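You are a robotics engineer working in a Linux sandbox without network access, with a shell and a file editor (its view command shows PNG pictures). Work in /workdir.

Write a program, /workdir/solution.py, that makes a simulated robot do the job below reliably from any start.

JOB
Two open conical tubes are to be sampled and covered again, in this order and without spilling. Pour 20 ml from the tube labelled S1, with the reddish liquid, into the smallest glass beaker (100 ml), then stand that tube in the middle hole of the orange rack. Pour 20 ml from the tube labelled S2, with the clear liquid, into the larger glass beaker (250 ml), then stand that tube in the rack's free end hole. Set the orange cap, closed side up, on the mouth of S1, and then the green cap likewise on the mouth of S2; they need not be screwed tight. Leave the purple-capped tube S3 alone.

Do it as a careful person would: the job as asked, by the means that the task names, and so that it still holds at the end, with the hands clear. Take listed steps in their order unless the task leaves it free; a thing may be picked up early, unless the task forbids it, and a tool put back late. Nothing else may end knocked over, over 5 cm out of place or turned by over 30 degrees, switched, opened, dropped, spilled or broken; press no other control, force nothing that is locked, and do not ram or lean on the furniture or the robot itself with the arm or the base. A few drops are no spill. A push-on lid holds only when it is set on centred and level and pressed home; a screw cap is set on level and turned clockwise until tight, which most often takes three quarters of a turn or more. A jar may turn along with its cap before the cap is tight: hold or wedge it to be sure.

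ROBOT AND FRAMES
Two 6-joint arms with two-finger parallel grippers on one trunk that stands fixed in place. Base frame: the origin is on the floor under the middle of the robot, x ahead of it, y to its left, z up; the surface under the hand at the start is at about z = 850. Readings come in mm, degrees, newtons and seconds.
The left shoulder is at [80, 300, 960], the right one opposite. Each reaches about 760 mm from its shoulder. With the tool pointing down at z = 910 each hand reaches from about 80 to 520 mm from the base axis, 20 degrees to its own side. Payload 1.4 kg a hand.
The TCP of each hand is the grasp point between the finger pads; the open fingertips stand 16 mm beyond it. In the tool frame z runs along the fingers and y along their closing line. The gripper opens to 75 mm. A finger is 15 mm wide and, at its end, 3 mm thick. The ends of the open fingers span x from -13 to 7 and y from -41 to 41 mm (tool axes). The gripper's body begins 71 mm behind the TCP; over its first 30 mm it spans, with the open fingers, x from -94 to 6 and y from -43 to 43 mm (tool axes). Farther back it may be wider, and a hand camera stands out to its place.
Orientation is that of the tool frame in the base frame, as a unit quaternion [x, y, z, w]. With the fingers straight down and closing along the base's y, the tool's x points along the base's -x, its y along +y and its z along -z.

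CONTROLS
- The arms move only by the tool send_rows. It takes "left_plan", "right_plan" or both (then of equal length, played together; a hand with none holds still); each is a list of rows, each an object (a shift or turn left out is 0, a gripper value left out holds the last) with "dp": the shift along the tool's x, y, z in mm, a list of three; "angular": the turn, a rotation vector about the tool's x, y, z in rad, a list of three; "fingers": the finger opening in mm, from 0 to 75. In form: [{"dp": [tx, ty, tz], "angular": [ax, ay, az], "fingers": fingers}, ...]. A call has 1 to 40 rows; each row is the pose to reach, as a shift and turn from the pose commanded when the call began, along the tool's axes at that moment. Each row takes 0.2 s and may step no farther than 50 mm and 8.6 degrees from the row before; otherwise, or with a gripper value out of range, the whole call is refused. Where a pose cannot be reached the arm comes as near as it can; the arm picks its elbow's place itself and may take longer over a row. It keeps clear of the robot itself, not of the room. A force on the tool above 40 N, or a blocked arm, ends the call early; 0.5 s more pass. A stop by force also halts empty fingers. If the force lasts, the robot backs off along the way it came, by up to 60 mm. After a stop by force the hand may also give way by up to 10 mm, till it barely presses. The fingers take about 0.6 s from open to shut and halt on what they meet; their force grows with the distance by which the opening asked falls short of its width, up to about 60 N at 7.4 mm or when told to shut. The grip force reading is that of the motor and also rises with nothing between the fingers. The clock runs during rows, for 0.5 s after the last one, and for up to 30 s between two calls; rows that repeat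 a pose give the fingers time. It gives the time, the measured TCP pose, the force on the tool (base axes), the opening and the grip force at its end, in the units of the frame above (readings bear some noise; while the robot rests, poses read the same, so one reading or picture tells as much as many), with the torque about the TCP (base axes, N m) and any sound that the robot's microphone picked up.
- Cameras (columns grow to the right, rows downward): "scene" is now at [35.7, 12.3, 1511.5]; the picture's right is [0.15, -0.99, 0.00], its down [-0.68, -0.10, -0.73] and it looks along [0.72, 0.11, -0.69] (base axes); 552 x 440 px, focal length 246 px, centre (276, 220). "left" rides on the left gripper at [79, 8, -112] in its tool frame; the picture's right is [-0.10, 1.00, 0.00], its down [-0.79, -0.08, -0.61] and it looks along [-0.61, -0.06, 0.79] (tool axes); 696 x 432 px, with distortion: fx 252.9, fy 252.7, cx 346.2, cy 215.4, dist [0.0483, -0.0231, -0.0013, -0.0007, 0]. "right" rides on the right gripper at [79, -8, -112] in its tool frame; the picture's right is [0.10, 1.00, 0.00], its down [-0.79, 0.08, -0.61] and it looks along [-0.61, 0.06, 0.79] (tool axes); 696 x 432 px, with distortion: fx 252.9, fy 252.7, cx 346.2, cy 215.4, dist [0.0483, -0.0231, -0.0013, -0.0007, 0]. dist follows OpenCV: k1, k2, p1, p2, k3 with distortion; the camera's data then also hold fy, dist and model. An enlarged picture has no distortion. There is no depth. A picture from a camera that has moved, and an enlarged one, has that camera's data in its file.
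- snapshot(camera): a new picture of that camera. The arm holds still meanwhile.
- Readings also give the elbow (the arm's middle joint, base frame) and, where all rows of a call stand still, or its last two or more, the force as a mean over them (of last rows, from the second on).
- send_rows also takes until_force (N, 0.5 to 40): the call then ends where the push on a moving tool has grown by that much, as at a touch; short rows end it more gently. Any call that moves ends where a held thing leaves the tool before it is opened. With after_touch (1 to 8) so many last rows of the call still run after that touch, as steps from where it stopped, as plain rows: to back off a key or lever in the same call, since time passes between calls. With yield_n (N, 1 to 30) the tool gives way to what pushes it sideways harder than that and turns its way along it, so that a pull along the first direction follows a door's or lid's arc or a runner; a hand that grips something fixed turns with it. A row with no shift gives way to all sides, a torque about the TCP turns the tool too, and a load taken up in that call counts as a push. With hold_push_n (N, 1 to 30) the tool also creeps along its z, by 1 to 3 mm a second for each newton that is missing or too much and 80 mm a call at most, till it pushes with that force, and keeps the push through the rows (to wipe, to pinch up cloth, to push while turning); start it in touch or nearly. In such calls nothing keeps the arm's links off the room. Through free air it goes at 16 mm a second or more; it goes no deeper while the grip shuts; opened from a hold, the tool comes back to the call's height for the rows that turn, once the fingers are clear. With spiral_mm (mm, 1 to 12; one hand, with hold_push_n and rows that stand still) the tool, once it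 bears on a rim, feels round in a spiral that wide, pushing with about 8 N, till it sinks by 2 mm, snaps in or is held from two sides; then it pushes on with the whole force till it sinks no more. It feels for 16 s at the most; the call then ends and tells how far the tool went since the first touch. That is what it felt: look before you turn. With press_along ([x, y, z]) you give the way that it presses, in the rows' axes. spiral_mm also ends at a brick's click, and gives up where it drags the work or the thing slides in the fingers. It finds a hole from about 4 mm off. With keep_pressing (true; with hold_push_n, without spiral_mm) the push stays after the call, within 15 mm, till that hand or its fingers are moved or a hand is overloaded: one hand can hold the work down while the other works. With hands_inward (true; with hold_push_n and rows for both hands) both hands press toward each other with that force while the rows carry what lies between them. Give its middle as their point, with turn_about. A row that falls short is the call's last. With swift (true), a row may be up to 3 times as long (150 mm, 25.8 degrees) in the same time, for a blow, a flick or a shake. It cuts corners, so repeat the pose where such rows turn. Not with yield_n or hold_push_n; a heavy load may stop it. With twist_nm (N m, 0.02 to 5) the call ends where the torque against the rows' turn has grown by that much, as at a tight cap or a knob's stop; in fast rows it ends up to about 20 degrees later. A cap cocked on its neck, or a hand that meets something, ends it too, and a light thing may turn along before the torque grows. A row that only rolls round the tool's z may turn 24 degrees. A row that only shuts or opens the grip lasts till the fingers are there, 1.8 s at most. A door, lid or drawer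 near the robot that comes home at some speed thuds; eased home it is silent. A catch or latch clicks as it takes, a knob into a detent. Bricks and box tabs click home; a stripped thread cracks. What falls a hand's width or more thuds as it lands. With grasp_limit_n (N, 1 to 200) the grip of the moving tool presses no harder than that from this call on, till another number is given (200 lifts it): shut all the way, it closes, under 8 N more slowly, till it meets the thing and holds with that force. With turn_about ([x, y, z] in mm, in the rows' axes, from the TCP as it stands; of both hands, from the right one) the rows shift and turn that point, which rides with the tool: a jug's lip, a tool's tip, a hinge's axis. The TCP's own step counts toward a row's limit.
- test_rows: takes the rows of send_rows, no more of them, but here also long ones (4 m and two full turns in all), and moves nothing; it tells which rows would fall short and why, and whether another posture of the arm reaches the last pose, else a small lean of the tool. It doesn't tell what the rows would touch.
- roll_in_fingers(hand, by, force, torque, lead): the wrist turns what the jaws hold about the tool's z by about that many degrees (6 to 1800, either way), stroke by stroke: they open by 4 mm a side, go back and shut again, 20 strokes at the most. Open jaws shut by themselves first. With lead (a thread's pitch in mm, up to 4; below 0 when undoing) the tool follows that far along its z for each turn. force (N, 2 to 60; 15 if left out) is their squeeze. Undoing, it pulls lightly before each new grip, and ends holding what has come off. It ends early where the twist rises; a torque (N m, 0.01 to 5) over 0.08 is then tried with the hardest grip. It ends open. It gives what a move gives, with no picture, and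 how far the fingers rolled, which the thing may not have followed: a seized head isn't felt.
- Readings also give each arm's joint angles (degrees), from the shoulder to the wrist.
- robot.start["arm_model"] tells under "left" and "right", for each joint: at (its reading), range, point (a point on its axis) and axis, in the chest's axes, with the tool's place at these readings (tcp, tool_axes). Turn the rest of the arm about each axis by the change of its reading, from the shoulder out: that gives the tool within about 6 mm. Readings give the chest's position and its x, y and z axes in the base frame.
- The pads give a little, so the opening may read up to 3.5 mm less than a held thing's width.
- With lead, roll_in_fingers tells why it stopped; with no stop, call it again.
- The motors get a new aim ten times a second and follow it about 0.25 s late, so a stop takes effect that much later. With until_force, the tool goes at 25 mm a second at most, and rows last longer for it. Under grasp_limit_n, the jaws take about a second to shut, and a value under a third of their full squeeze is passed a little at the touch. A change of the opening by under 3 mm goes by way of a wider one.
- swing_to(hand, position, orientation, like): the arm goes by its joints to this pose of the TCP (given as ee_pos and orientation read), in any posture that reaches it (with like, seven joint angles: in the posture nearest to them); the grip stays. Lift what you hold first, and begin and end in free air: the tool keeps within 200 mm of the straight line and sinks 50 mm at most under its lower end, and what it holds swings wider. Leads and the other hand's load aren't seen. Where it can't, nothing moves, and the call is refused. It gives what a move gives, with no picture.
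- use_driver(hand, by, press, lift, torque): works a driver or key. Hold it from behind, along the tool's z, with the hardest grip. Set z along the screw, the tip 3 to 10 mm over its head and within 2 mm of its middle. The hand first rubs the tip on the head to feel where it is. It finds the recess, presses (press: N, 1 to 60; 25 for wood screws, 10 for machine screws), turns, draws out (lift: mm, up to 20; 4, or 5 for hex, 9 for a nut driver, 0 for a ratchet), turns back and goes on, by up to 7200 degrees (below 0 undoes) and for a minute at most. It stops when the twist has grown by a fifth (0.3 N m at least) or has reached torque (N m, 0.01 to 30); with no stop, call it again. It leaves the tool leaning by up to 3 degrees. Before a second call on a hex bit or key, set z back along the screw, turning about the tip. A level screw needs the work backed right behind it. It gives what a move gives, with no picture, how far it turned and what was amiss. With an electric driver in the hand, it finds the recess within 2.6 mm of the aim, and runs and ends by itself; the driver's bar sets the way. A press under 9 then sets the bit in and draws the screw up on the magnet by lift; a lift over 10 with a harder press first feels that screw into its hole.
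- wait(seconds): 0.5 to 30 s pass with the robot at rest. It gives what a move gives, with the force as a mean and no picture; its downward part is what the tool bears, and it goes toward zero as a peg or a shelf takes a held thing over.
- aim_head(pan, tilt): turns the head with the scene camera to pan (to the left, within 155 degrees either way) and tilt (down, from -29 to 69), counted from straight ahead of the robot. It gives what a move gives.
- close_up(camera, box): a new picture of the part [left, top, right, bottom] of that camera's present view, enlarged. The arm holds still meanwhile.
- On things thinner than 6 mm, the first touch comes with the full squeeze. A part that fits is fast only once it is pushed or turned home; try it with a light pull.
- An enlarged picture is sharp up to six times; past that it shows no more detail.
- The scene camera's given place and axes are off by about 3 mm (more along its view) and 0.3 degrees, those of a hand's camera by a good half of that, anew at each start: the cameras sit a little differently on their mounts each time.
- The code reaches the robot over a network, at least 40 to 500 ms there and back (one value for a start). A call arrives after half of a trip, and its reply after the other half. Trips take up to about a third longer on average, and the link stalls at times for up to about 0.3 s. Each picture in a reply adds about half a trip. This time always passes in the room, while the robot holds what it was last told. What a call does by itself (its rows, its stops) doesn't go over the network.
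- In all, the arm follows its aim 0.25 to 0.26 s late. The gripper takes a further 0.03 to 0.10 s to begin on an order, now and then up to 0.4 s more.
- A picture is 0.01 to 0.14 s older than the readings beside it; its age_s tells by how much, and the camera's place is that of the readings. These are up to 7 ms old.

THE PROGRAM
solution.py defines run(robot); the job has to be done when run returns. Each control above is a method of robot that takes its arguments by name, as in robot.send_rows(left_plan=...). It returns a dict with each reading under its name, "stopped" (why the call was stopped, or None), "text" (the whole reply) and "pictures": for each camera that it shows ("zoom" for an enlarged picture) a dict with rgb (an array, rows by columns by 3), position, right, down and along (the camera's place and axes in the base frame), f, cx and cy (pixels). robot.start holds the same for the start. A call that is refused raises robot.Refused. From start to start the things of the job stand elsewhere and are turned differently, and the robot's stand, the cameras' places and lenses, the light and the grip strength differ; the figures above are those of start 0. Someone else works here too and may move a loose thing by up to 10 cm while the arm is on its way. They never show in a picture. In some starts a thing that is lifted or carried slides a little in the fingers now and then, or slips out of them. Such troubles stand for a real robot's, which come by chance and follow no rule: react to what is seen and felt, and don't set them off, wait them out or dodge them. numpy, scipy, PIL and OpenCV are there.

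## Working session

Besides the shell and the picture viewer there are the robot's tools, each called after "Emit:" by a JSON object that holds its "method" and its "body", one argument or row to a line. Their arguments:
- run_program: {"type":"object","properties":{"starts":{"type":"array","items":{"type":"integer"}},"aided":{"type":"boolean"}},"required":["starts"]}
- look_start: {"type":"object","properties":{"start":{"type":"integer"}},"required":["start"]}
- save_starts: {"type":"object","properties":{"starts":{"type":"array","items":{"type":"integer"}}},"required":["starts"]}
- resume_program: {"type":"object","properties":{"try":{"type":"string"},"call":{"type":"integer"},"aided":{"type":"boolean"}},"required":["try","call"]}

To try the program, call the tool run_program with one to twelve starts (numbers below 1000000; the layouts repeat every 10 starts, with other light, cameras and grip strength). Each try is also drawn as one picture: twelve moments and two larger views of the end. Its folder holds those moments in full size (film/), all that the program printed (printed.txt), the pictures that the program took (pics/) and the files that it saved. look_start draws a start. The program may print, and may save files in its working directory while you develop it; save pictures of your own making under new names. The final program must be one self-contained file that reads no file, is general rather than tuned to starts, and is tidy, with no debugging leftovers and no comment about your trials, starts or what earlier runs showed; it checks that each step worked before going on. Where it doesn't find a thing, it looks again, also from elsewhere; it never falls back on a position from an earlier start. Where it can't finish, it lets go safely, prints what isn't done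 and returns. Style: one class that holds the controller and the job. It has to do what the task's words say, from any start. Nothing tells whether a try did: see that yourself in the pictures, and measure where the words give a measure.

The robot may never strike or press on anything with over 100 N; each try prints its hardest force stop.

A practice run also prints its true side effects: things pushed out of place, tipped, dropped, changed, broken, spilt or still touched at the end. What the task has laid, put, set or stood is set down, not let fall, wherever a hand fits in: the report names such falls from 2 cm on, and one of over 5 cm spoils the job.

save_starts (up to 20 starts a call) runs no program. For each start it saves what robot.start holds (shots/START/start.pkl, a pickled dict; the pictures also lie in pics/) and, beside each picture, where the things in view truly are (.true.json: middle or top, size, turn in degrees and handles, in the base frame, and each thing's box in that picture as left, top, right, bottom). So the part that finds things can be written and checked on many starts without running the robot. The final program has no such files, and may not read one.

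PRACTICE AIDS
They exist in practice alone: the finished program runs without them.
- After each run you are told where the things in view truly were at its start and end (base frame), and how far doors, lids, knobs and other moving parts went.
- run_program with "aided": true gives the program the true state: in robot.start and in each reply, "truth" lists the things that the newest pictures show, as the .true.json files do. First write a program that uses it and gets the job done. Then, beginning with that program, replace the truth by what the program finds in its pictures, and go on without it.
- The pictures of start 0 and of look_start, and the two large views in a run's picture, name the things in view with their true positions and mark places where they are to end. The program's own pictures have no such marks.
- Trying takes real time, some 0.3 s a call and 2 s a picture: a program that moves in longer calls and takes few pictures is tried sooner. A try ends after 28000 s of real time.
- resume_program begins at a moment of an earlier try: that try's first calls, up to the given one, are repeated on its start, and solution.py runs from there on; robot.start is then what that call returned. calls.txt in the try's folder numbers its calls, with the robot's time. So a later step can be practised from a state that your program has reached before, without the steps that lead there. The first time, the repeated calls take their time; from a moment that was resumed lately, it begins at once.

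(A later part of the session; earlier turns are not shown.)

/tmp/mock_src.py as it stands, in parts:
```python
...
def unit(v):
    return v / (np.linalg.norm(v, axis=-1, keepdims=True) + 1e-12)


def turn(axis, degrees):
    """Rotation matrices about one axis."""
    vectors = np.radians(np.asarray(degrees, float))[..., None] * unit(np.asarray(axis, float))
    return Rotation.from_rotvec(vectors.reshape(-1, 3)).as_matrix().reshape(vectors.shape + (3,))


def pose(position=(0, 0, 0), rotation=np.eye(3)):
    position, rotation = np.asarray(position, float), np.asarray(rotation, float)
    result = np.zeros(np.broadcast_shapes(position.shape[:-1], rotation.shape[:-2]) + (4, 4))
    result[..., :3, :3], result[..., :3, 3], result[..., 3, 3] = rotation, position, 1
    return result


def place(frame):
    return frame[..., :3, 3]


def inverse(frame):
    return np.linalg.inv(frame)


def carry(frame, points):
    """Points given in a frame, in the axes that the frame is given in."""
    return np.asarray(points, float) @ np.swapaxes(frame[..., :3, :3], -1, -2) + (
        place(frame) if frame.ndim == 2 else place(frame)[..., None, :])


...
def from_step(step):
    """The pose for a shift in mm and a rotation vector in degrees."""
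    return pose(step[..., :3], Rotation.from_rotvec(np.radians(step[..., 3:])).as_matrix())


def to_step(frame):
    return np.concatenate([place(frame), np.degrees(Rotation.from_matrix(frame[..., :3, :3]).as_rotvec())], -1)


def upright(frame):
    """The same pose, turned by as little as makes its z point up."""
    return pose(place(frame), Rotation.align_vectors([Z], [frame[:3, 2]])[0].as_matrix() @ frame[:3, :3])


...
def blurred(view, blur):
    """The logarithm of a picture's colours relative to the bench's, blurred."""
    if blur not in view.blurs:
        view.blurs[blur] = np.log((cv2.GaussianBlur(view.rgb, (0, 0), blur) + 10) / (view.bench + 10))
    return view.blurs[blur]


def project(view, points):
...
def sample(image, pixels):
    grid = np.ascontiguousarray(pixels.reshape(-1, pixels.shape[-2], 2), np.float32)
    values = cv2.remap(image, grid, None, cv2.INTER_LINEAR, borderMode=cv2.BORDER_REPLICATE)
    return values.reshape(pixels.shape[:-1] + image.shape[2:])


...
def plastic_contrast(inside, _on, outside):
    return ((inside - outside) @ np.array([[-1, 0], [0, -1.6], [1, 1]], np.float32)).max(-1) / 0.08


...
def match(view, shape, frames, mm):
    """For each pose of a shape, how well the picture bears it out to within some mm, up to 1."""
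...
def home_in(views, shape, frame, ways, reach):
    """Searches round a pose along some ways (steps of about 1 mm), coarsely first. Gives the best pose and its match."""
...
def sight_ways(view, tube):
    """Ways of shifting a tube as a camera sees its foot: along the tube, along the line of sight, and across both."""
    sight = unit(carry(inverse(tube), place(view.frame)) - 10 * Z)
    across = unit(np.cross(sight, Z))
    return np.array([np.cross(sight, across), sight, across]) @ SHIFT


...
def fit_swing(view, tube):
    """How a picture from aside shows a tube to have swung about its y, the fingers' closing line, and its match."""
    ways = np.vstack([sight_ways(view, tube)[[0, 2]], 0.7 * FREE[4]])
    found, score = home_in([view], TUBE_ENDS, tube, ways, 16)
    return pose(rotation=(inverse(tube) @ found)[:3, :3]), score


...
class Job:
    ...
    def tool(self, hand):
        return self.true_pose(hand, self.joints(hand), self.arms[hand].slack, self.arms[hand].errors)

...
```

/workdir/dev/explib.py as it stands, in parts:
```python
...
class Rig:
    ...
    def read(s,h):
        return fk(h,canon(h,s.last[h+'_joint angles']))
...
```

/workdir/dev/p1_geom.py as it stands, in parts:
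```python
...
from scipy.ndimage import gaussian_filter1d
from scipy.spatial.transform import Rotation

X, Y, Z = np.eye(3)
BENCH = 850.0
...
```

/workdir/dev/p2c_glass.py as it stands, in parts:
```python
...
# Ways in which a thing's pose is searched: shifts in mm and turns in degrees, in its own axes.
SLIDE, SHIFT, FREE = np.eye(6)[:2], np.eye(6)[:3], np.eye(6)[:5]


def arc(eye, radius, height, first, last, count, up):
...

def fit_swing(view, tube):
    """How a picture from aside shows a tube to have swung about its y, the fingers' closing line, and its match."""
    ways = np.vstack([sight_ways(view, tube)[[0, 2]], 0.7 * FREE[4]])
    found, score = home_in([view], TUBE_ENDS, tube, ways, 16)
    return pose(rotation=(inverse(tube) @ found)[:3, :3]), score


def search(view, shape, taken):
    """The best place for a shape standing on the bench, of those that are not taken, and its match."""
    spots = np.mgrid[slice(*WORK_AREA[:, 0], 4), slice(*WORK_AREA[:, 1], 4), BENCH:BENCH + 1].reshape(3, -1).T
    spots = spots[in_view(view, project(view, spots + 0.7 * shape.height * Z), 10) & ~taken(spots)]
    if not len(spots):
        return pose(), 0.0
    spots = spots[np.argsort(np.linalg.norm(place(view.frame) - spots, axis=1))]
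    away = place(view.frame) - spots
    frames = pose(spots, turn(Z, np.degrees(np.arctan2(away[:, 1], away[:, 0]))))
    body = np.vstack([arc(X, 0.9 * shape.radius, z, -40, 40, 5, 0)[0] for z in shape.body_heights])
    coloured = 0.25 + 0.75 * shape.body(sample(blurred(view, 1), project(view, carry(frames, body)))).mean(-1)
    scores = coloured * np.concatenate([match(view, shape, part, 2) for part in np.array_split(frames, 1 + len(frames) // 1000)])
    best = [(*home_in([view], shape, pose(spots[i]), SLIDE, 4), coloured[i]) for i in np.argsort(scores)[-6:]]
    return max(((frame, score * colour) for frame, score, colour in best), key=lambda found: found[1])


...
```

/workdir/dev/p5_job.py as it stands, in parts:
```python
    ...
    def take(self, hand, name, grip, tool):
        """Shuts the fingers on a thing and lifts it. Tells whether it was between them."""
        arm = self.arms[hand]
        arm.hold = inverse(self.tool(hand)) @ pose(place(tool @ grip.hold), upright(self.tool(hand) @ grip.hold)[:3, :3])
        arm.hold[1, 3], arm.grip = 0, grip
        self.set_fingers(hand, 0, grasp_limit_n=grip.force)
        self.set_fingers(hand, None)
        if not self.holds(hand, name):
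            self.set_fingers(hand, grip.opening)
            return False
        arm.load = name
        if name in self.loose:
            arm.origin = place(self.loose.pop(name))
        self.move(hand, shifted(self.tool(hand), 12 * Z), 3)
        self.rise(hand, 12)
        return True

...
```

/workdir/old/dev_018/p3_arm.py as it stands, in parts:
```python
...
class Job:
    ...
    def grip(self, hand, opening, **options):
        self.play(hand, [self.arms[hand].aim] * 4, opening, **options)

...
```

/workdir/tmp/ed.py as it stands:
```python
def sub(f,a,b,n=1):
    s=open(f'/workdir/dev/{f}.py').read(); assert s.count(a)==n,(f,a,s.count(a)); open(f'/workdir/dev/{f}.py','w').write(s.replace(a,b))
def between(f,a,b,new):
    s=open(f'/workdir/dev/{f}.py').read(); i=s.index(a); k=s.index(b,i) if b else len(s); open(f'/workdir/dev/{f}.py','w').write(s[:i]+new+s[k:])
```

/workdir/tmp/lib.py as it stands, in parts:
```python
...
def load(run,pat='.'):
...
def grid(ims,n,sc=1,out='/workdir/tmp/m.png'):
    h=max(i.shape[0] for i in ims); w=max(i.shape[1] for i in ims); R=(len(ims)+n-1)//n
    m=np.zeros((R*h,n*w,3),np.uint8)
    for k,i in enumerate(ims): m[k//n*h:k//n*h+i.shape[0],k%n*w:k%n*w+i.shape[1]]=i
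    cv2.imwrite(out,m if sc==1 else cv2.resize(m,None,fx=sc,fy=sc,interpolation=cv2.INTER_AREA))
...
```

```bash
cd /workdir && cat dev/dbg.py dev/e12.py; cat tmp/s6.py; cat tmp/ed.py; cat tmp/u.py; cat build.sh
```

```text
# ======================= development only =======================
import pickle, sys, traceback
np.set_printoptions(precision=1,suppress=True,linewidth=170)
LOG=[]; MOVES=[]; J=[None]; VERB=[True]
def say(*a):
    if VERB[0]: print(f"{J[0].reading['time']:.0f}",*a)
class Spy:
    def __init__(s,r): s.r=r; s.start=r.start; s.truth=r.start.get('truth'); s.Refused=r.Refused; s.n=0
    def __getattr__(s,k):
        f=getattr(s.r,k)
        def g(**kw):
            s.n+=1; o=f(**kw); s.truth=o.get('truth',s.truth)
            if o.get('stopped') or 'ound' in o.get('text',''): print('   !!',s.n,k,o.get('stopped'),[l for l in o['text'].split('\n') if 'ound' in l])
            if k=='wait' and s.truth:
                j=J[0]; j.reading=o
                for h in SIDE:
                    if j.arms[h].load in HOLES: F=j.tool(h)@j.arms[h].hold; j.look(h); say('tipped',f'{lean(F):.1f}',*off(SHAPES['S1'],F))
            return o
        return g
def stack(): return '/'.join(f.name for f in traceback.extract_stack() if hasattr(Job,f.name) and f.name not in('run','look'))
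_look=Job.look
def look(j,camera,around=None,margin=.2,tag=None):
    v=_look(j,camera,around,margin); v.call=j.robot.n
    LOG.append(dict(tag=tag or stack(),cam=camera,zoom=around is not None,view=v,model=v.frame,call=j.robot.n,time=j.reading['time'],truth=j.robot.truth,
        tool={h:j.tool(h) for h in SIDE},hold={h:j.arms[h].hold for h in SIDE},load={h:j.arms[h].load for h in SIDE},rack=j.rack,loose=dict(j.loose),fits=[]))
    for e in LOG[:-8]: 
        if e['view'] is not None and not any(e['view'] is w for w in [*j.views.values(),*sum(j.seen.values(),[])]): e['view'].rgb=None; e['view'].blurs={}
    return v
Job.look=look
_play=Job.play
def play(j,h,aims,*a,**k):
    try: _play(j,h,aims,*a,**k)
    finally: MOVES.append(dict(call=j.robot.n,hand=h,aims=np.array(aims),q=j.joints(h),slack=j.arms[h].slack,tool=j.tool(h),errors=j.arms[h].errors,force=j.reading[h+'_wrist_force'],width=j.reading[h+'_grip_width'],tag=stack()))
Job.play=play
def near(p,name=None):
    c=[t for t in (J[0].robot.truth or []) if 'centre' in t and t['name'] in ((name,) if name else ('sample tube','beaker','tube cap'))]
    return min(c,key=lambda t:np.linalg.norm(np.array(t['centre'])-p)) if c else None
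def off(shape,frame):
    p=carry(frame,[0,0,shape.height/2]); t=near(p,'sample tube' if shape.height>100 else 'beaker' if shape.height>50 else 'tube cap')
    return (p-t['centre'],t['tilt']) if t else ('','')
def sname(shape): return next((k for k,v in SHAPES.items() if v is shape),'top' if shape is TUBE_TOP else 'ends' if shape is TUBE_ENDS else 'purple')
def entry(v): return next(e for e in LOG[::-1] if e['call']==v.call)
def keep(views,shape,F,sc,guess=None):
    for v in views: e=entry(v); e['fits'].append(dict(name=sname(shape),calls=[v.call],guess=guess,frame=e['view'].frame@inverse(v.frame)@F,score=sc))
def err(shape,F): return ['err',*off(shape,F)] if J[0].robot.truth else []
_home=home_in; _held=fit_held; _foot=fit_foot; _swing=fit_swing; LAST=[None]; NOTE=[]
def home_in(views,shape,frame,ways,reach):
    views=list(views); F,sc=_home(views,shape,frame,ways,reach); who=sys._getframe(1).f_code.co_name; LAST[0]=F
    if who not in('<genexpr>','<lambda>','<listcomp>','fit_held','search','fit_foot','fit_swing'):
        keep(views,shape,F,sc,frame); d=to_step(inverse(frame)@F)[:max(2,len(ways))]
        if who=='see_load': NOTE.append(f'top {sc:.2f} {d}')
        elif entry(views[0])['cam']!='scene' or sc<.6: say(views[0].call,who,entry(views[0])['cam'][0],sname(shape),f'{sc:.2f}','d',d,*err(shape,F))
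    return F,sc
def fit_held(views,shape,frame):
    views=list(views); F,sc=_held(views,shape,frame); keep(views,shape,F,sc,frame); NOTE[:]=[f'{views[0].call} {sname(shape)[:6]} {sc:.2f} d {to_step(inverse(frame)@F)[:5]} lean {lean(F):.1f}']; return F,sc
def fit_swing(view,tube):
    S,sc=_swing(view,tube); keep([view],TUBE_ENDS,LAST[0],sc); NOTE[:]=[f'swing {sc:.2f}']; return S,sc
def fit_foot(views,tube):
    F,sc=_foot(views,tube); keep(views,TUBE_ENDS,F,sc)
    if len(views)>1: say(views[0].call,'HOLD',f'{sc:.2f}',to_step(inverse(TUBE_GRIP.hold)@F)[[0,1,2,4]],*NOTE)
    else: NOTE[:]=[f'{sc:.2f} {sight_ways(views[0],tube)@to_step(inverse(tube)@F)}']
    return F,sc
_level=liquid_level
def liquid_level(views,red,low,high):
    r=_level(views,red,low,high); say('LEVEL',[v.call for v in views],f'{r[0]:.1f} {r[1]:.2f}',*[f'{_level([v],red,low,high)[0]:.1f}' for v in views])
    for v in views: v.level=r[0]
    return r
_fit=fit_rack
def fit_rack(view,guess,spread,reach):
    f=_fit(view,guess,spread,reach); who=sys._getframe(1).f_code.co_name
    entry(view)['rackfit']=f and f.frame
    if f is None or (who=='rack_views' and f.share<.45) or (who=='find_rack' and len(LOG)>3 and np.abs(to_step(inverse(guess)@f.frame)).max()>1): say(view.call,who,f and (f.count,round(f.share,2)),f and to_step(inverse(guess)@f.frame))
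    return f
def wrap(name,show):
    f=getattr(Job,name)
    def g(j,*a,**k):
        r=f(j,*a,**k); show(j,r,*a,**k); return r
    setattr(Job,name,g)
def save(j):
    import copy
    S=copy.deepcopy({k:v for k,v in vars(j).items() if k not in('robot','reading')}); S['n']=j.robot.n
    for v in [*S['views'].values(),*sum(S['seen'].values(),[])]: v.blurs={}
    pickle.dump(S,open(f'job_{j.robot.n}.pkl','wb'))
def restore(robot,path):
    j=Job.__new__(Job); vars(j).update(pickle.load(open(path,'rb'))); j.robot=Spy(robot); j.reading=robot.start; J[0]=j
    for a in j.arms.values(): a.grip=CAP_GRIP if a.load and 'cap' in a.load else TUBE_GRIP
    return j
wrap('calibrate',lambda j,r,h:say('calib',h,len(j.arms[h].sightings),j.arms[h].errors))
wrap('take',lambda j,r,h,n,g,T:(say(j.robot.n,'take',h,n,r,j.reading[h+'_grip_width'],j.reading[h+'_grasp_force']),save(j)))
wrap('pour',lambda j,r,h,w,b,e:say(f'POUR {e:.1f} reached {r:.1f}'))
wrap('has_slid',lambda j,r,h:say(j.robot.n,'slid?',r,*NOTE))
wrap('see_load',lambda j,r,h,n:say(' ',*NOTE,'miss',r))
wrap('lower_tube',lambda j,r,h,n:say('LOWER',r,f'{j.height_over(h,place(j.hole(n))):.1f}',j.reading[h+'_wrist_force']))
wrap('lower_cap',lambda j,r,h,n:say('CAP',r))
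wrap('inspect',lambda j,r,n,s,F:say('INSPECT',n,r is not None and f'{place(r)-place(F)} {lean(r):.1f}'))
_init=Trouble.__init__
def tinit(s,*a): _init(s,*a); say('TROUBLE',*a)
Trouble.__init__=tinit
wrap('plan_pour',lambda j,r,*a:say('pour plan',f'{r[0]:.0f}',r[1][0],f'{r[1][1]:.0f}',r[1][2]))
def dump():
    for e in LOG: e['view'].rgb=None; e['view'].blurs={}
    pickle.dump(LOG,open('log.pkl','wb')); pickle.dump(MOVES,open('moves.pkl','wb'))
def run(robot):
    j=J[0]=Job(Spy(robot))
    try: j.run()
    finally: say('calls',j.robot.n); dump()
OFF=np.array([-1.2,1.3,0]); TILT=10
def tool_for(j,h,p,tilt):
    hold=j.arms[h].hold; return pose(p,upright(j.tool(h)@hold)[:3,:3]@turn(Y,-tilt))@inverse(hold)
def run(robot):
    j=restore(robot,'/workdir/runs/021_start41/job_121.pkl'); h='left'; a=j.arms[h]
    try:
        goal=j.opening('S1',j.hole('S1'))
        w,T=j.plan_reach(h,goal,a.hold,56,['S1'],-SIDE[h]*np.arange(-20,41,5.0)); j.move(h,raised(T,a.travel),20)
        j.move('right',j.plan_watch('right',goal,yaw_of(T)+90),fingers=75); off=turn(Z,yaw_of(T))@OFF; say('off',off)
        j.move(h,tool_for(j,h,goal+22*Z,TILT),8); VERB[0]=False; m=j.see_load(h,'S1'); goal=place(j.tool(h)@a.hold)-m
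        T=tool_for(j,h,goal+7*Z+off,TILT); j.move(h,T,8); j.settle(h,T,place(a.hold),.55); VERB[0]=True; m=j.see_load(h,'S1'); goal=place(j.tool(h)@a.hold)-m
        j.dip(h,place(a.hold),m[2]+4); say('dip',place(j.tool(h)@a.hold)-goal,j.reading[h+'_wrist_force']); j.see_load(h,'S1')
        j.move(h,tool_for(j,h,goal-6*Z,0),1,1.5); say('level',place(j.tool(h)@a.hold)-goal,j.reading[h+'_wrist_force']); j.see_load(h,'S1')
        j.let_go(h); j.withdraw(h); j.find_rack(); j.inspect('S1',SHAPES['orange cap'],pose(j.opening('S1',j.hole('S1'))-4*Z))
    finally: dump()
exec(open('/workdir/tmp/lib.py').read())
def mk(edges,k=1):
    s=SimpleNamespace(radius=14,height=113,contrast=lambda *a:plastic_contrast(*a)/k,edges=lambda eye: joined(edges(eye))); return s
def centre_line(view,tube,hs,k):
    """midpoint between the two outermost edges, by height"""
    eye=carry(inverse(tube),place(view.frame)); across=unit(np.cross(eye,Z)); offs=np.arange(-19,19.01,.1)
    P=sample(blurred(view,.9),project(view,carry(tube,hs[:,None,None]*Z+offs[:,None]*across)))
    out=[]
    for row in P:
        e=[]
        for half in (row[:190],row[::-1][:190]):
            d=plastic_contrast(half,None,half[:20].mean(0)); t=min(k,.5*d[30:75].max()); i=np.argmax(d>t)
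            e.append(i-1+(t-d[i-1])/(d[i]-d[i-1]+1e-9))
        out.append(((e[0]-e[1])*.05,19-(e[0]+e[1])*.05))
    return np.array(out),across
SH=[TUBE_ENDS,mk(lambda e:[sides(e,14,1,54,40),end_arc(e,14,0,20,-1)]),mk(lambda e:[sides(e,14,1,54,40),end_arc(e,14,0,20,-1)],3),mk(lambda e:[sides(e,14,1,54,40),end_arc(e,14,0,20,-1)],.5)]
for run in sys.argv[1:]:
    for e in load(run,r"scene z .*check_hold \['S"):
        h=next(h for h in SIDE if e['load'][h]); T=e['tool'][h]@TUBE_GRIP.hold; v=e['view']; o=''
        W=np.vstack([sight_ways(v,T)[[0,2]],.7*FREE[4]]); F0,_=home_in([v],TUBE_ENDS,T,W,16)
        for sh in SH:
            F,s=home_in([v],sh,F0,W,3); o+=f' | {s:.2f} {to_step(inverse(T)@F)[4]:5.1f}'
        for k in (.6,1):
            hs=np.arange(2,52,1.); c,a=centre_line(v,F0,hs,k); keep=np.ones(len(hs),bool)
            for _ in range(4): p=np.polyfit(hs[keep],c[keep,0],1); r=np.abs(c[:,0]-np.polyval(p,hs)); keep=r<=np.quantile(r,.75)
            o+=f' || {to_step(inverse(T)@F0)[4]+np.degrees(p[0])/a[0]:5.2f} r {np.median(c[:,1]):.1f} {np.median(r):.2f}'
        print(run[-2:],e['call'],e['load'][h],o)
def sub(f,a,b,n=1):
    s=open(f'/workdir/dev/{f}.py').read(); assert s.count(a)==n,(f,a,s.count(a)); open(f'/workdir/dev/{f}.py','w').write(s.replace(a,b))
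def between(f,a,b,new):
    s=open(f'/workdir/dev/{f}.py').read(); i=s.index(a); k=s.index(b,i) if b else len(s); open(f'/workdir/dev/{f}.py','w').write(s[:i]+new+s[k:])
exec(open('/workdir/tmp/lib.py').read())
for run in sys.argv[1:]:
    d=glob.glob(f'/workdir/runs/*{run}*')[-1]; L=pickle.load(open(d+'/log.pkl','rb')); H0={}
    lev=[float(m) for m in re.findall(r'LEVEL \[.*?\] ([\d.]+)',open(d+'/printed.txt').read())]; k=0; last=None
    for e in L:
        if e['tag'].endswith('pour') and not e['zoom']:
            h=e['cam']; n=e['load'][h]
            if n not in H0: H0[n]=e['hold'][h]; k+=1; last=None
            F=e['tool'][h]@H0[n]; t=min((t for t in e['truth'] if t['name']=='sample tube'),key=lambda t:np.linalg.norm(t['centre']-carry(F,56*Z)))
            v=lev[k]*ML_PER_MM; a=lean(F)
            print(run[-2:],n,e['call'],f"used {lean(e['tool'][h]@e['hold'][h]):.2f} frozen {a:.2f} nominal {lean(e['tool'][h]@TUBE_GRIP.hold):.2f} true {t['tilt']} level {lev[k]} brim {brim_tilt(v):.2f} bias {a-brim_tilt(v):.2f} true-brim {t['tilt']-brim_tilt(v):.1f}", to_step(inverse(TUBE_GRIP.hold)@H0[n])[3:].round(1)); k+=1
#!/bin/bash
cd /workdir/dev; cat "$@" > ../solution.py
```

```bash
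cd /workdir && grep -h -E "slid\?|HOLD|POUR|LEVEL" runs/025_start51/printed.txt runs/025_start44/printed.txt runs/025_start42/printed.txt | cut -c1-130; cat tmp/lib.py tmp/show.py; python3 tmp/show.py 025_start51 'has_slid' 2 0.8
```

```text
101 LEVEL [40, 48] 66.1 0.36 66.2 66.0
110 61 HOLD 0.77 [-2.5 -0.5  1.4  1.4] swing 0.71
126 75 slid? False 0.67 [ 0.5 -3.1 -0. ]
145 POUR 82.2 reached 82.1
154 82 HOLD 0.76 [-1.8 -0.1  1.5 -0.3] swing 0.75
154 LEVEL [82, 84] 53.6 0.26 53.6 53.6
163 90 slid? False 0.72 [-0.1  2.1 -0.1]
181 POUR 85.6 reached 85.2
190 97 HOLD 0.75 [-1.6 -0.2  1.8 -1.8] swing 0.78
190 LEVEL [97, 99] 36.5 0.38 36.5 36.4
199 105 slid? False 0.67 [ 0.4 -0.6 -0.2]
216 POUR 87.0 reached 86.7
226 112 HOLD 0.72 [-1.3 -0.2  1.7 -2.2] swing 0.78
226 LEVEL [112, 114] 26.8 0.38 26.9 26.6
328 LEVEL [163, 166] 74.8 0.62 76.1 74.2
338 179 HOLD 0.67 [ 1.   1.  -2.3 -0.8] swing 0.77
354 193 slid? False 0.65 [-0.2  1.  -0. ]
372 POUR 79.9 reached 79.7
382 200 HOLD 0.67 [ 4.9  0.5 -1.9 -3.5] swing 0.79
382 LEVEL [200, 202] 43.1 0.48 43.1 42.7
391 208 slid? False 0.69 [0.  1.9 0. ]
407 POUR 81.1 reached 81.0
417 215 HOLD 0.64 [ 4.6  0.6 -1.3 -5.6] swing 0.80
417 LEVEL [215, 217] 30.1 0.65 30.4 29.9
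470 255 HOLD 0.78 [ 2.5  0.   3.3 -2.5] swing 0.78
103 LEVEL [40, 48] 66.7 0.42 67.3 66.4
112 59 HOLD 0.79 [0.3 0.4 1.  0.5] swing 0.80
127 73 slid? False 0.45 [-8.3  4.   0.1]
146 POUR 82.1 reached 82.0
155 80 HOLD 0.82 [1.1 0.5 0.7 0.5] swing 0.80
155 LEVEL [80, 82] 43.1 0.35 43.1 43.1
163 88 slid? False 0.51 [-3.4 -1.9  0.3]
181 POUR 85.4 reached 85.3
190 95 HOLD 0.83 [ 2.   0.5  0.7 -1.7] swing 0.78
190 LEVEL [95, 97] 30.7 0.37 30.6 30.8
291 LEVEL [150, 153] 75.4 0.69 75.9 75.2
301 164 HOLD 0.78 [ 0.5 -0.4 -0.4 -0.4] swing 0.78
318 178 slid? False 0.78 [-0.1  0.1 -0. ]
337 POUR 79.8 reached 79.4
347 185 HOLD 0.77 [-0.2 -0.5 -0.4  0.8] swing 0.79
347 LEVEL [185, 187] 50.0 0.65 49.7 50.0
356 193 slid? False 0.78 [0.  0.3 0. ]
374 POUR 82.3 reached 82.4
385 200 HOLD 0.76 [-0.9 -0.5 -0.1  1.5] swing 0.79
385 LEVEL [200, 202] 43.3 0.69 43.1 43.5
394 208 slid? False 0.77 [ 0.6 -2.6  0. ]
411 POUR 83.8 reached 83.9
421 215 HOLD 0.79 [ 0.3 -0.7 -0.4 -0.2] swing 0.81
421 LEVEL [215, 217] 42.8 0.78 42.7 43.0
431 223 slid? False 0.80 [-0.  -0.1  0. ]
448 POUR 84.4 reached 84.1
458 230 HOLD 0.78 [ 0.2 -0.7 -0.4  0. ] swing 0.80
458 LEVEL [230, 232] 34.0 0.78 34.1 34.0
98 LEVEL [40, 48] 66.7 0.29 67.1 66.5
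107 59 HOLD 0.78 [ 1.9 -0.2 -1.   1.3] swing 0.79
123 73 slid? False 0.78 [-0.   0.4  0.1]
141 POUR 82.1 reached 81.9
152 80 HOLD 0.80 [ 0.4 -0.2 -0.  -0.8] swing 0.82
152 LEVEL [80, 82] 46.1 0.25 46.1 46.0
167 94 slid? False 0.79 [-0.1 -0.1  0.1]
185 POUR 85.0 reached 84.7
195 101 HOLD 0.80 [-0.6 -0.1  0.3  0.4] swing 0.80
195 LEVEL [101, 103] 29.2 0.39 29.4 28.5
279 LEVEL [142, 145] 75.8 0.74 75.4 76.0
288 155 HOLD 0.77 [-0.2 -0.5  1.6  1. ] swing 0.78
303 169 slid? False 0.77 [ 0.1  0.1 -0.1]
321 POUR 79.7 reached 79.6
331 176 HOLD 0.75 [ 2.  -0.8  1.2 -1.8] swing 0.80
331 LEVEL [176, 178] 54.0 0.63 54.1 54.0
339 184 slid? False 0.77 [ 0.2 -0.3  0. ]
357 POUR 83.5 reached 83.6
366 191 HOLD 0.77 [ 0.5 -0.9  1.4  0.9] swing 0.78
366 LEVEL [191, 193] 33.9 0.79 34.0 33.8
import pickle,json,sys,glob,re,time
for f in ('p1_geom','p2_vision','p2c_glass','p2b_plan'): exec(open(f'/workdir/dev/{f}.py').read())
np.set_printoptions(precision=2,suppress=True,linewidth=170)
def load(run,pat='.'):
    run=glob.glob(f'/workdir/runs/*{run}*')[-1]
    L=pickle.load(open(f'{run}/log.pkl','rb')); out=[]
    F=sorted((p for p in glob.glob(f'{run}/pics/*.png') if not p.split('/')[-1].startswith('000')),key=lambda p:int(p.split('/')[-1].split('_')[0]))
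    for k,e in enumerate(L):
        if 'call' not in e: 
            if 'view' in e: e['view'].rgb=e['view'].rgb.astype(np.float32); e['view'].blurs={}
            out.append(e); continue
        e['label']=f"{e['call']} {e['cam']} {'z' if e['zoom'] else 'w'} {e['tag']} {[v for v in e['load'].values() if v]}"; e['run']=run
        if re.search(pat,e['label']):
            f=F[k:]
            e['view'].rgb=cv2.imread(f[0])[:,:,::-1].astype(np.float32); e['view'].blurs={}; out.append(e)
    return out
def canvas(v,s=2,gain=1): return cv2.resize(np.clip(255*(v.rgb[:,:,::-1]/255)**(1/gain),0,255).astype(np.uint8),None,fx=s,fy=s,interpolation=cv2.INTER_CUBIC)
def pts(im,uv,col=(255,0,0),s=2,r=1):
    for u in np.reshape(uv,(-1,2)): cv2.circle(im,(int(round((u[0]+.5)*s-.5)),int(round((u[1]+.5)*s-.5))),r,col,-1)
def poly(im,uv,col=(255,0,0),s=2,closed=False): cv2.polylines(im,[((uv+.5)*s*16-8).astype(np.int32)],closed,col,1,cv2.LINE_AA,4)
def grid(ims,n,sc=1,out='/workdir/tmp/m.png'):
    h=max(i.shape[0] for i in ims); w=max(i.shape[1] for i in ims); R=(len(ims)+n-1)//n
    m=np.zeros((R*h,n*w,3),np.uint8)
    for k,i in enumerate(ims): m[k//n*h:k//n*h+i.shape[0],k%n*w:k%n*w+i.shape[1]]=i
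    cv2.imwrite(out,m if sc==1 else cv2.resize(m,None,fx=sc,fy=sc,interpolation=cv2.INTER_AREA))
def shape_of(n): return SHAPES.get(n) or (TUBE_TOP if n=='top' else TUBE_ENDS if n=='ends' else PURPLE_CAP)
def draw(v,shape,F,im,s,col=(0,255,0)): pts(im,project(v,carry(F,shape.edges(carry(inverse(F),place(v.frame)))[0])),col,s,1)
exec(open('/workdir/tmp/lib.py').read())
# RUN REGEX NCOLS SCALE [crop width] [nomarks]
run,pat=sys.argv[1:3]; n=int(sys.argv[3]); sc=float(sys.argv[4]); cw=int(sys.argv[5]) if len(sys.argv)>5 else 0
ALL=load(run,'^$'); ims=[]
fits=[f for e in pickle.load(open(glob.glob(f'/workdir/runs/*{run}*')[-1]+'/log.pkl','rb')) for f in e['fits']]
for e in load(run,pat):
    v=e['view']; im=canvas(v,sc) if sc>=1 else cv2.resize(canvas(v,1),None,fx=sc,fy=sc,interpolation=cv2.INTER_AREA)
    if len(sys.argv)<7:
        for f in fits:
            if e['call'] in f['calls']: draw(v,shape_of(f['name']),f['frame'],im,sc)
        if e.get('rackfit') is not None: pts(im,rack_outline(v,e['rackfit'])[1],(255,0,0),sc,1)
    if e['cam']!='scene': im=im[::-1,::-1].copy()
    if cw: a=int((im.shape[1]-cw*sc)/2); im=im[:,a:a+int(cw*sc)].copy()
    cv2.putText(im,f"{e['call']} {e['tag'].split('/')[-1]}",(4,14),0,0.5,(255,0,255),2); ims.append(im)
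print(len(ims)); grid(ims,n)
5
```

View /workdir/tmp/m.png

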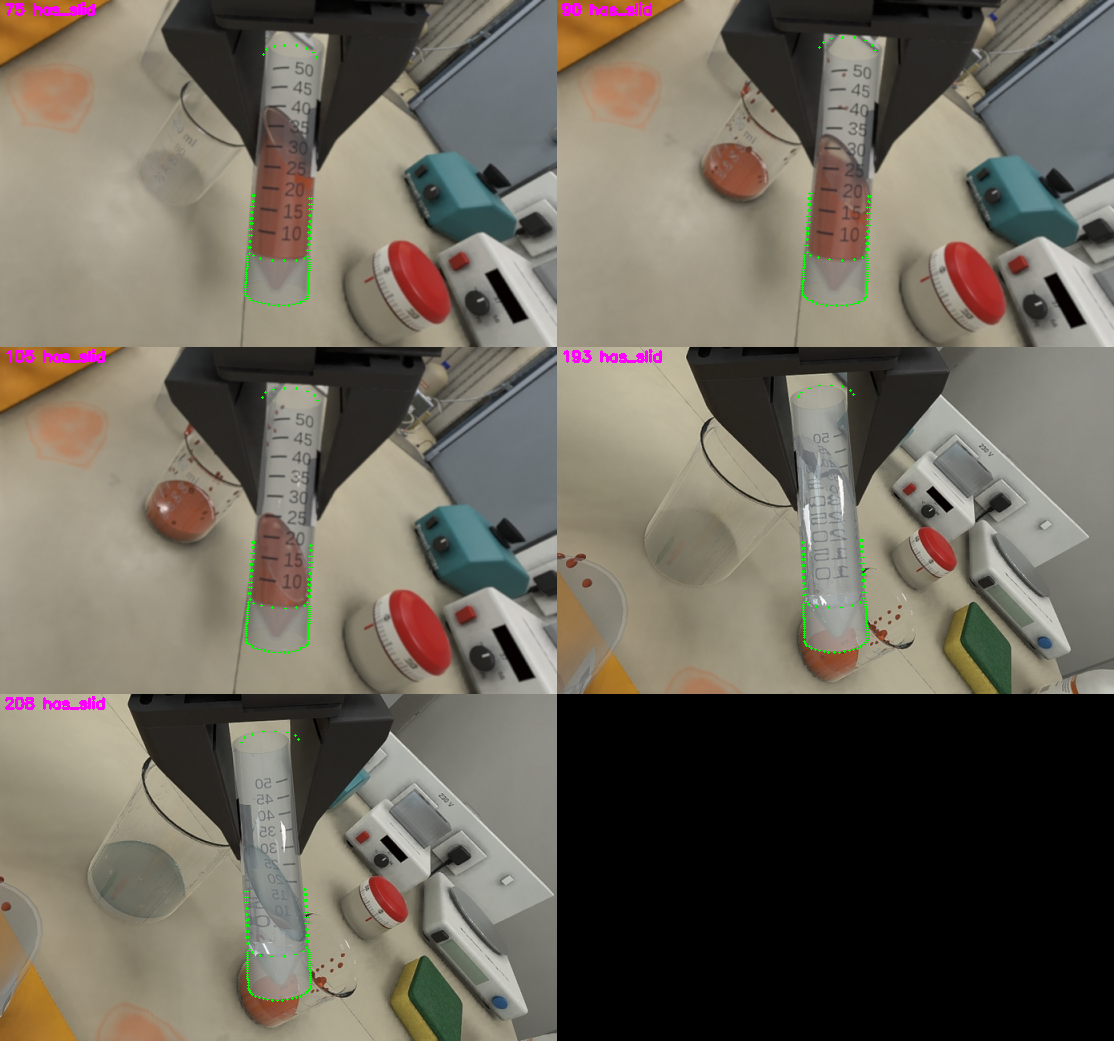

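```bash
cd /workdir && cat > tmp/f1.py <<'EOF'
exec(open('/workdir/tmp/ed.py').read())
# 1 take
sub('p5_job','''        arm.hold = inverse(self.tool(hand)) @ pose(place(tool @ grip.hold), upright(self.tool(hand) @ grip.hold)[:3, :3])
        arm.hold[1, 3], arm.grip = 0, grip
''','''        meant = self.tool(hand) @ grip.hold
        standing = pose(place(tool @ grip.hold), upright(meant)[:3, :3])
        arm.hold, arm.grip = grip.hold @ from_step(to_step(inverse(meant) @ standing) * UNPINCHED), grip
''')
sub('p2c_glass','''SLIDE, SHIFT, FREE = np.eye(6)[:2], np.eye(6)[:3], np.eye(6)[:5]
''','''SLIDE, SHIFT, FREE = np.eye(6)[:2], np.eye(6)[:3], np.eye(6)[:5]
UNPINCHED = np.array([1, 0, 1, 0, 1, 0])      # the ways that two pads, which close along y, leave open
''')
# 2 swing
between('p2c_glass','def fit_swing','def search','''def fit_swing(view, tube):
    """How a picture from aside shows a tube to have swung about its y, the fingers' closing line, and its match.

    The last word has the line midway between the tube's two sides, from its foot up to the fingers.
    """
    ways = np.vstack([sight_ways(view, tube)[[0, 2]], 0.7 * FREE[4]])
    found, score = home_in([view], TUBE_ENDS, tube, ways, 16)
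    across = unit(np.cross(carry(inverse(found), place(view.frame)), Z))
    heights, offsets = np.arange(2.0, 52), np.arange(-19, 19.01, 0.1)
    rows = sample(blurred(view, 0.9), project(view, carry(found, heights[:, None, None] * Z + offsets[:, None] * across)))
    edges = []
    for inward in (rows[:, :190], rows[:, :-191:-1]):
        plastic = plastic_contrast(inward, None, inward[:, :20].mean(1, keepdims=True))
        edges.append((plastic > np.minimum(0.8, 0.5 * plastic[:, 30:75].max(1, keepdims=True))).argmax(1))
    slope = theilslopes(0.05 * (edges[0] - edges[1]), heights)[0]
    swing = to_step(inverse(tube) @ found)[4] + np.clip(np.degrees(slope) / across[0], -2.5, 2.5)
    return pose(rotation=turn(Y, swing)), score


''')
sub('p1_geom','from scipy.spatial.transform import Rotation\n','from scipy.spatial.transform import Rotation\nfrom scipy.stats import theilslopes\n')
EOF
python3 tmp/f1.py; cat > tmp/s7.py <<'EOF'
exec(open('/workdir/tmp/lib.py').read())
for run in sys.argv[1:]:
    o={}
    for e in load(run,r"scene z .*check_hold \['S"):
        h=next(h for h in SIDE if e['load'][h]); T=e['tool'][h]@TUBE_GRIP.hold; v=e['view']
        r=[to_step(fit_swing(v,T@from_step(np.array([0,0,dz,0,a,0.])))[0])[4]+a for a,dz in ((0,0),(3,3),(-2,-2))]
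        o.setdefault(e['load'][h],[]).append('/'.join(f'{x:.2f}' for x in r))
    for k in o: print(run[-2:],k,*o[k],sep='  ')
EOF
python3 tmp/s7.py 025_start51 025_start42 025_start43 025_start44; python3 tmp/u.py 025_start51 025_start42 025_start44
```

```text
51  S1  -0.22/0.68/1.27  1.41/0.68/-1.07  -0.89/-0.89/-0.88  -1.06/-0.97/-1.00
51  S2  1.12/1.12/1.27  -2.33/-2.27/-2.34  -3.82/-3.73/-3.85  -3.90/-3.86/-3.93
42  S1  -0.04/-0.11/-0.11  -0.61/-0.57/-0.57  -0.62/-0.56/-0.59
42  S2  -0.89/-0.88/-0.85  -0.79/-0.77/-0.92  -1.15/-1.20/-1.18
43  S1  -5.09/-5.08/-5.04
44  S1  -1.20/-1.23/-1.13  -1.30/-1.32/-1.32  -1.14/-1.15/-1.11
44  S2  -0.62/-0.57/-0.55  -0.88/-0.84/-0.81  -0.86/-0.89/0.69  -0.69/-0.78/-0.59  -1.21/-1.17/-1.21
51 S1 79 used 82.12 frozen 82.12 nominal 79.73 true 79 level 53.6 brim 78.79 bias 3.33 true-brim 0.2 [-2.   1.4 -0. ]
51 S1 94 used 85.22 frozen 86.35 nominal 83.96 true 83 level 36.5 brim 83.29 bias 3.05 true-brim -0.3 [-2.   1.4 -0. ]
51 S1 109 used 86.67 frozen 88.83 nominal 86.44 true 86 level 26.8 brim 85.85 bias 2.98 true-brim 0.2 [-2.   1.4 -0. ]
51 S2 197 used 79.70 frozen 79.70 nominal 82.16 true 81 level 43.1 brim 81.56 bias -1.86 true-brim -0.6 [ 2.6 -0.8 -0. ]
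51 S2 212 used 80.95 frozen 82.79 nominal 85.26 true 84 level 30.1 brim 84.98 bias -2.19 true-brim -1.0 [ 2.6 -0.8 -0. ]
42 S1 77 used 81.92 frozen 81.92 nominal 80.94 true 81 level 46.1 brim 80.77 bias 1.16 true-brim 0.2 [0.1 1.3 0. ]
42 S1 98 used 84.69 frozen 86.11 nominal 85.13 true 85 level 29.2 brim 85.22 bias 0.89 true-brim -0.2 [0.1 1.3 0. ]
42 S2 173 used 79.58 frozen 79.58 nominal 78.89 true 79 level 54.0 brim 78.69 bias 0.89 true-brim 0.3 [0.3 1.  0. ]
42 S2 188 used 83.63 frozen 84.87 nominal 84.17 true 84 level 33.9 brim 83.98 bias 0.89 true-brim 0.0 [0.3 1.  0. ]
44 S1 77 used 82.02 frozen 82.02 nominal 81.48 true 82 level 43.1 brim 81.56 bias 0.46 true-brim 0.4 [0.3 0.5 0. ]
44 S1 92 used 85.34 frozen 85.30 nominal 84.76 true 85 level 30.7 brim 84.82 bias 0.48 true-brim 0.2 [0.3 0.5 0. ]
44 S2 182 used 79.40 frozen 79.40 nominal 79.64 true 79 level 50.0 brim 79.74 bias -0.35 true-brim -0.7 [-0.  -0.4 -0. ]
44 S2 197 used 82.39 frozen 81.74 nominal 81.98 true 82 level 43.3 brim 81.50 bias 0.23 true-brim 0.5 [-0.  -0.4 -0. ]
44 S2 212 used 83.88 frozen 82.83 nominal 83.08 true 83 level 42.8 brim 81.64 bias 1.20 true-brim 1.4 [-0.  -0.4 -0. ]
44 S2 227 used 84.14 frozen 84.04 nominal 84.28 true 84 level 34.0 brim 83.95 bias 0.09 true-brim 0.0 [-0.  -0.4 -0. ]
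```

```bash
cd /workdir && python3 tmp/s6.py 025_start51 | cut -c1-140; cat > tmp/s8.py <<'EOF'
exec(open('/workdir/tmp/lib.py').read())
ims=[]
for run in sys.argv[1:]:
    for e in load(run,r"scene z .*check_hold \['S"):
        h=next(h for h in SIDE if e['load'][h]); T=e['tool'][h]@TUBE_GRIP.hold; view=e['view']
        ways = np.vstack([sight_ways(view, T)[[0, 2]], 0.7 * FREE[4]])
        found, score = home_in([view], TUBE_ENDS, T, ways, 16)
        across = unit(np.cross(carry(inverse(found), place(view.frame)), Z))
        heights, offsets = np.arange(-5,113,.25), np.arange(-22, 22.01, 0.25)
        im=sample(view.rgb, project(view, carry(found, heights[:, None, None] * Z + offsets[:, None] * across)))
        ims.append(np.clip(im[::-1,:,::-1],0,255).astype(np.uint8))
grid(ims,8)
EOF
python3 tmp/s8.py 025_start51 025_start44
```

```text
51 65 S1  | 0.79   0.5 | 0.85  -0.0 | 0.45  -0.1 | 0.98  -0.2 || -0.20 r 14.2 0.04 || -0.23 r 13.9 0.05
51 86 S1  | 0.76   1.2 | 0.81   0.9 | 0.43   0.9 | 0.97   0.9 || -1.13 r 14.3 0.03 || -1.29 r 14.0 0.04
51 101 S1  | 0.78   0.2 | 0.86  -0.9 | 0.46  -0.8 | 0.98  -0.7 || -0.88 r 14.2 0.03 || -0.93 r 14.0 0.03
51 116 S1  | 0.80  -1.2 | 0.85  -1.1 | 0.44  -0.9 | 0.98  -1.1 || -1.01 r 14.2 0.03 || -1.08 r 13.9 0.03
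51 183 S2  | 0.78   1.5 | 0.88   1.1 | 0.46   1.0 | 0.98   1.3 ||  1.02 r 14.1 0.03 ||  1.00 r 13.9 0.04
51 204 S2  | 0.79  -1.3 | 0.88  -2.3 | 0.46  -2.0 | 0.98  -2.5 || -2.40 r 14.1 0.04 || -2.41 r 13.9 0.04
51 219 S2  | 0.79  -4.9 | 0.86  -3.8 | 0.45  -3.7 | 0.97  -3.8 || -3.65 r 14.1 0.05 || -3.68 r 13.9 0.04
51 259 S2  | 0.79  -3.3 | 0.86  -3.8 | 0.44  -3.7 | 0.97  -3.7 || -3.85 r 14.1 0.04 || -3.87 r 13.9 0.04
```

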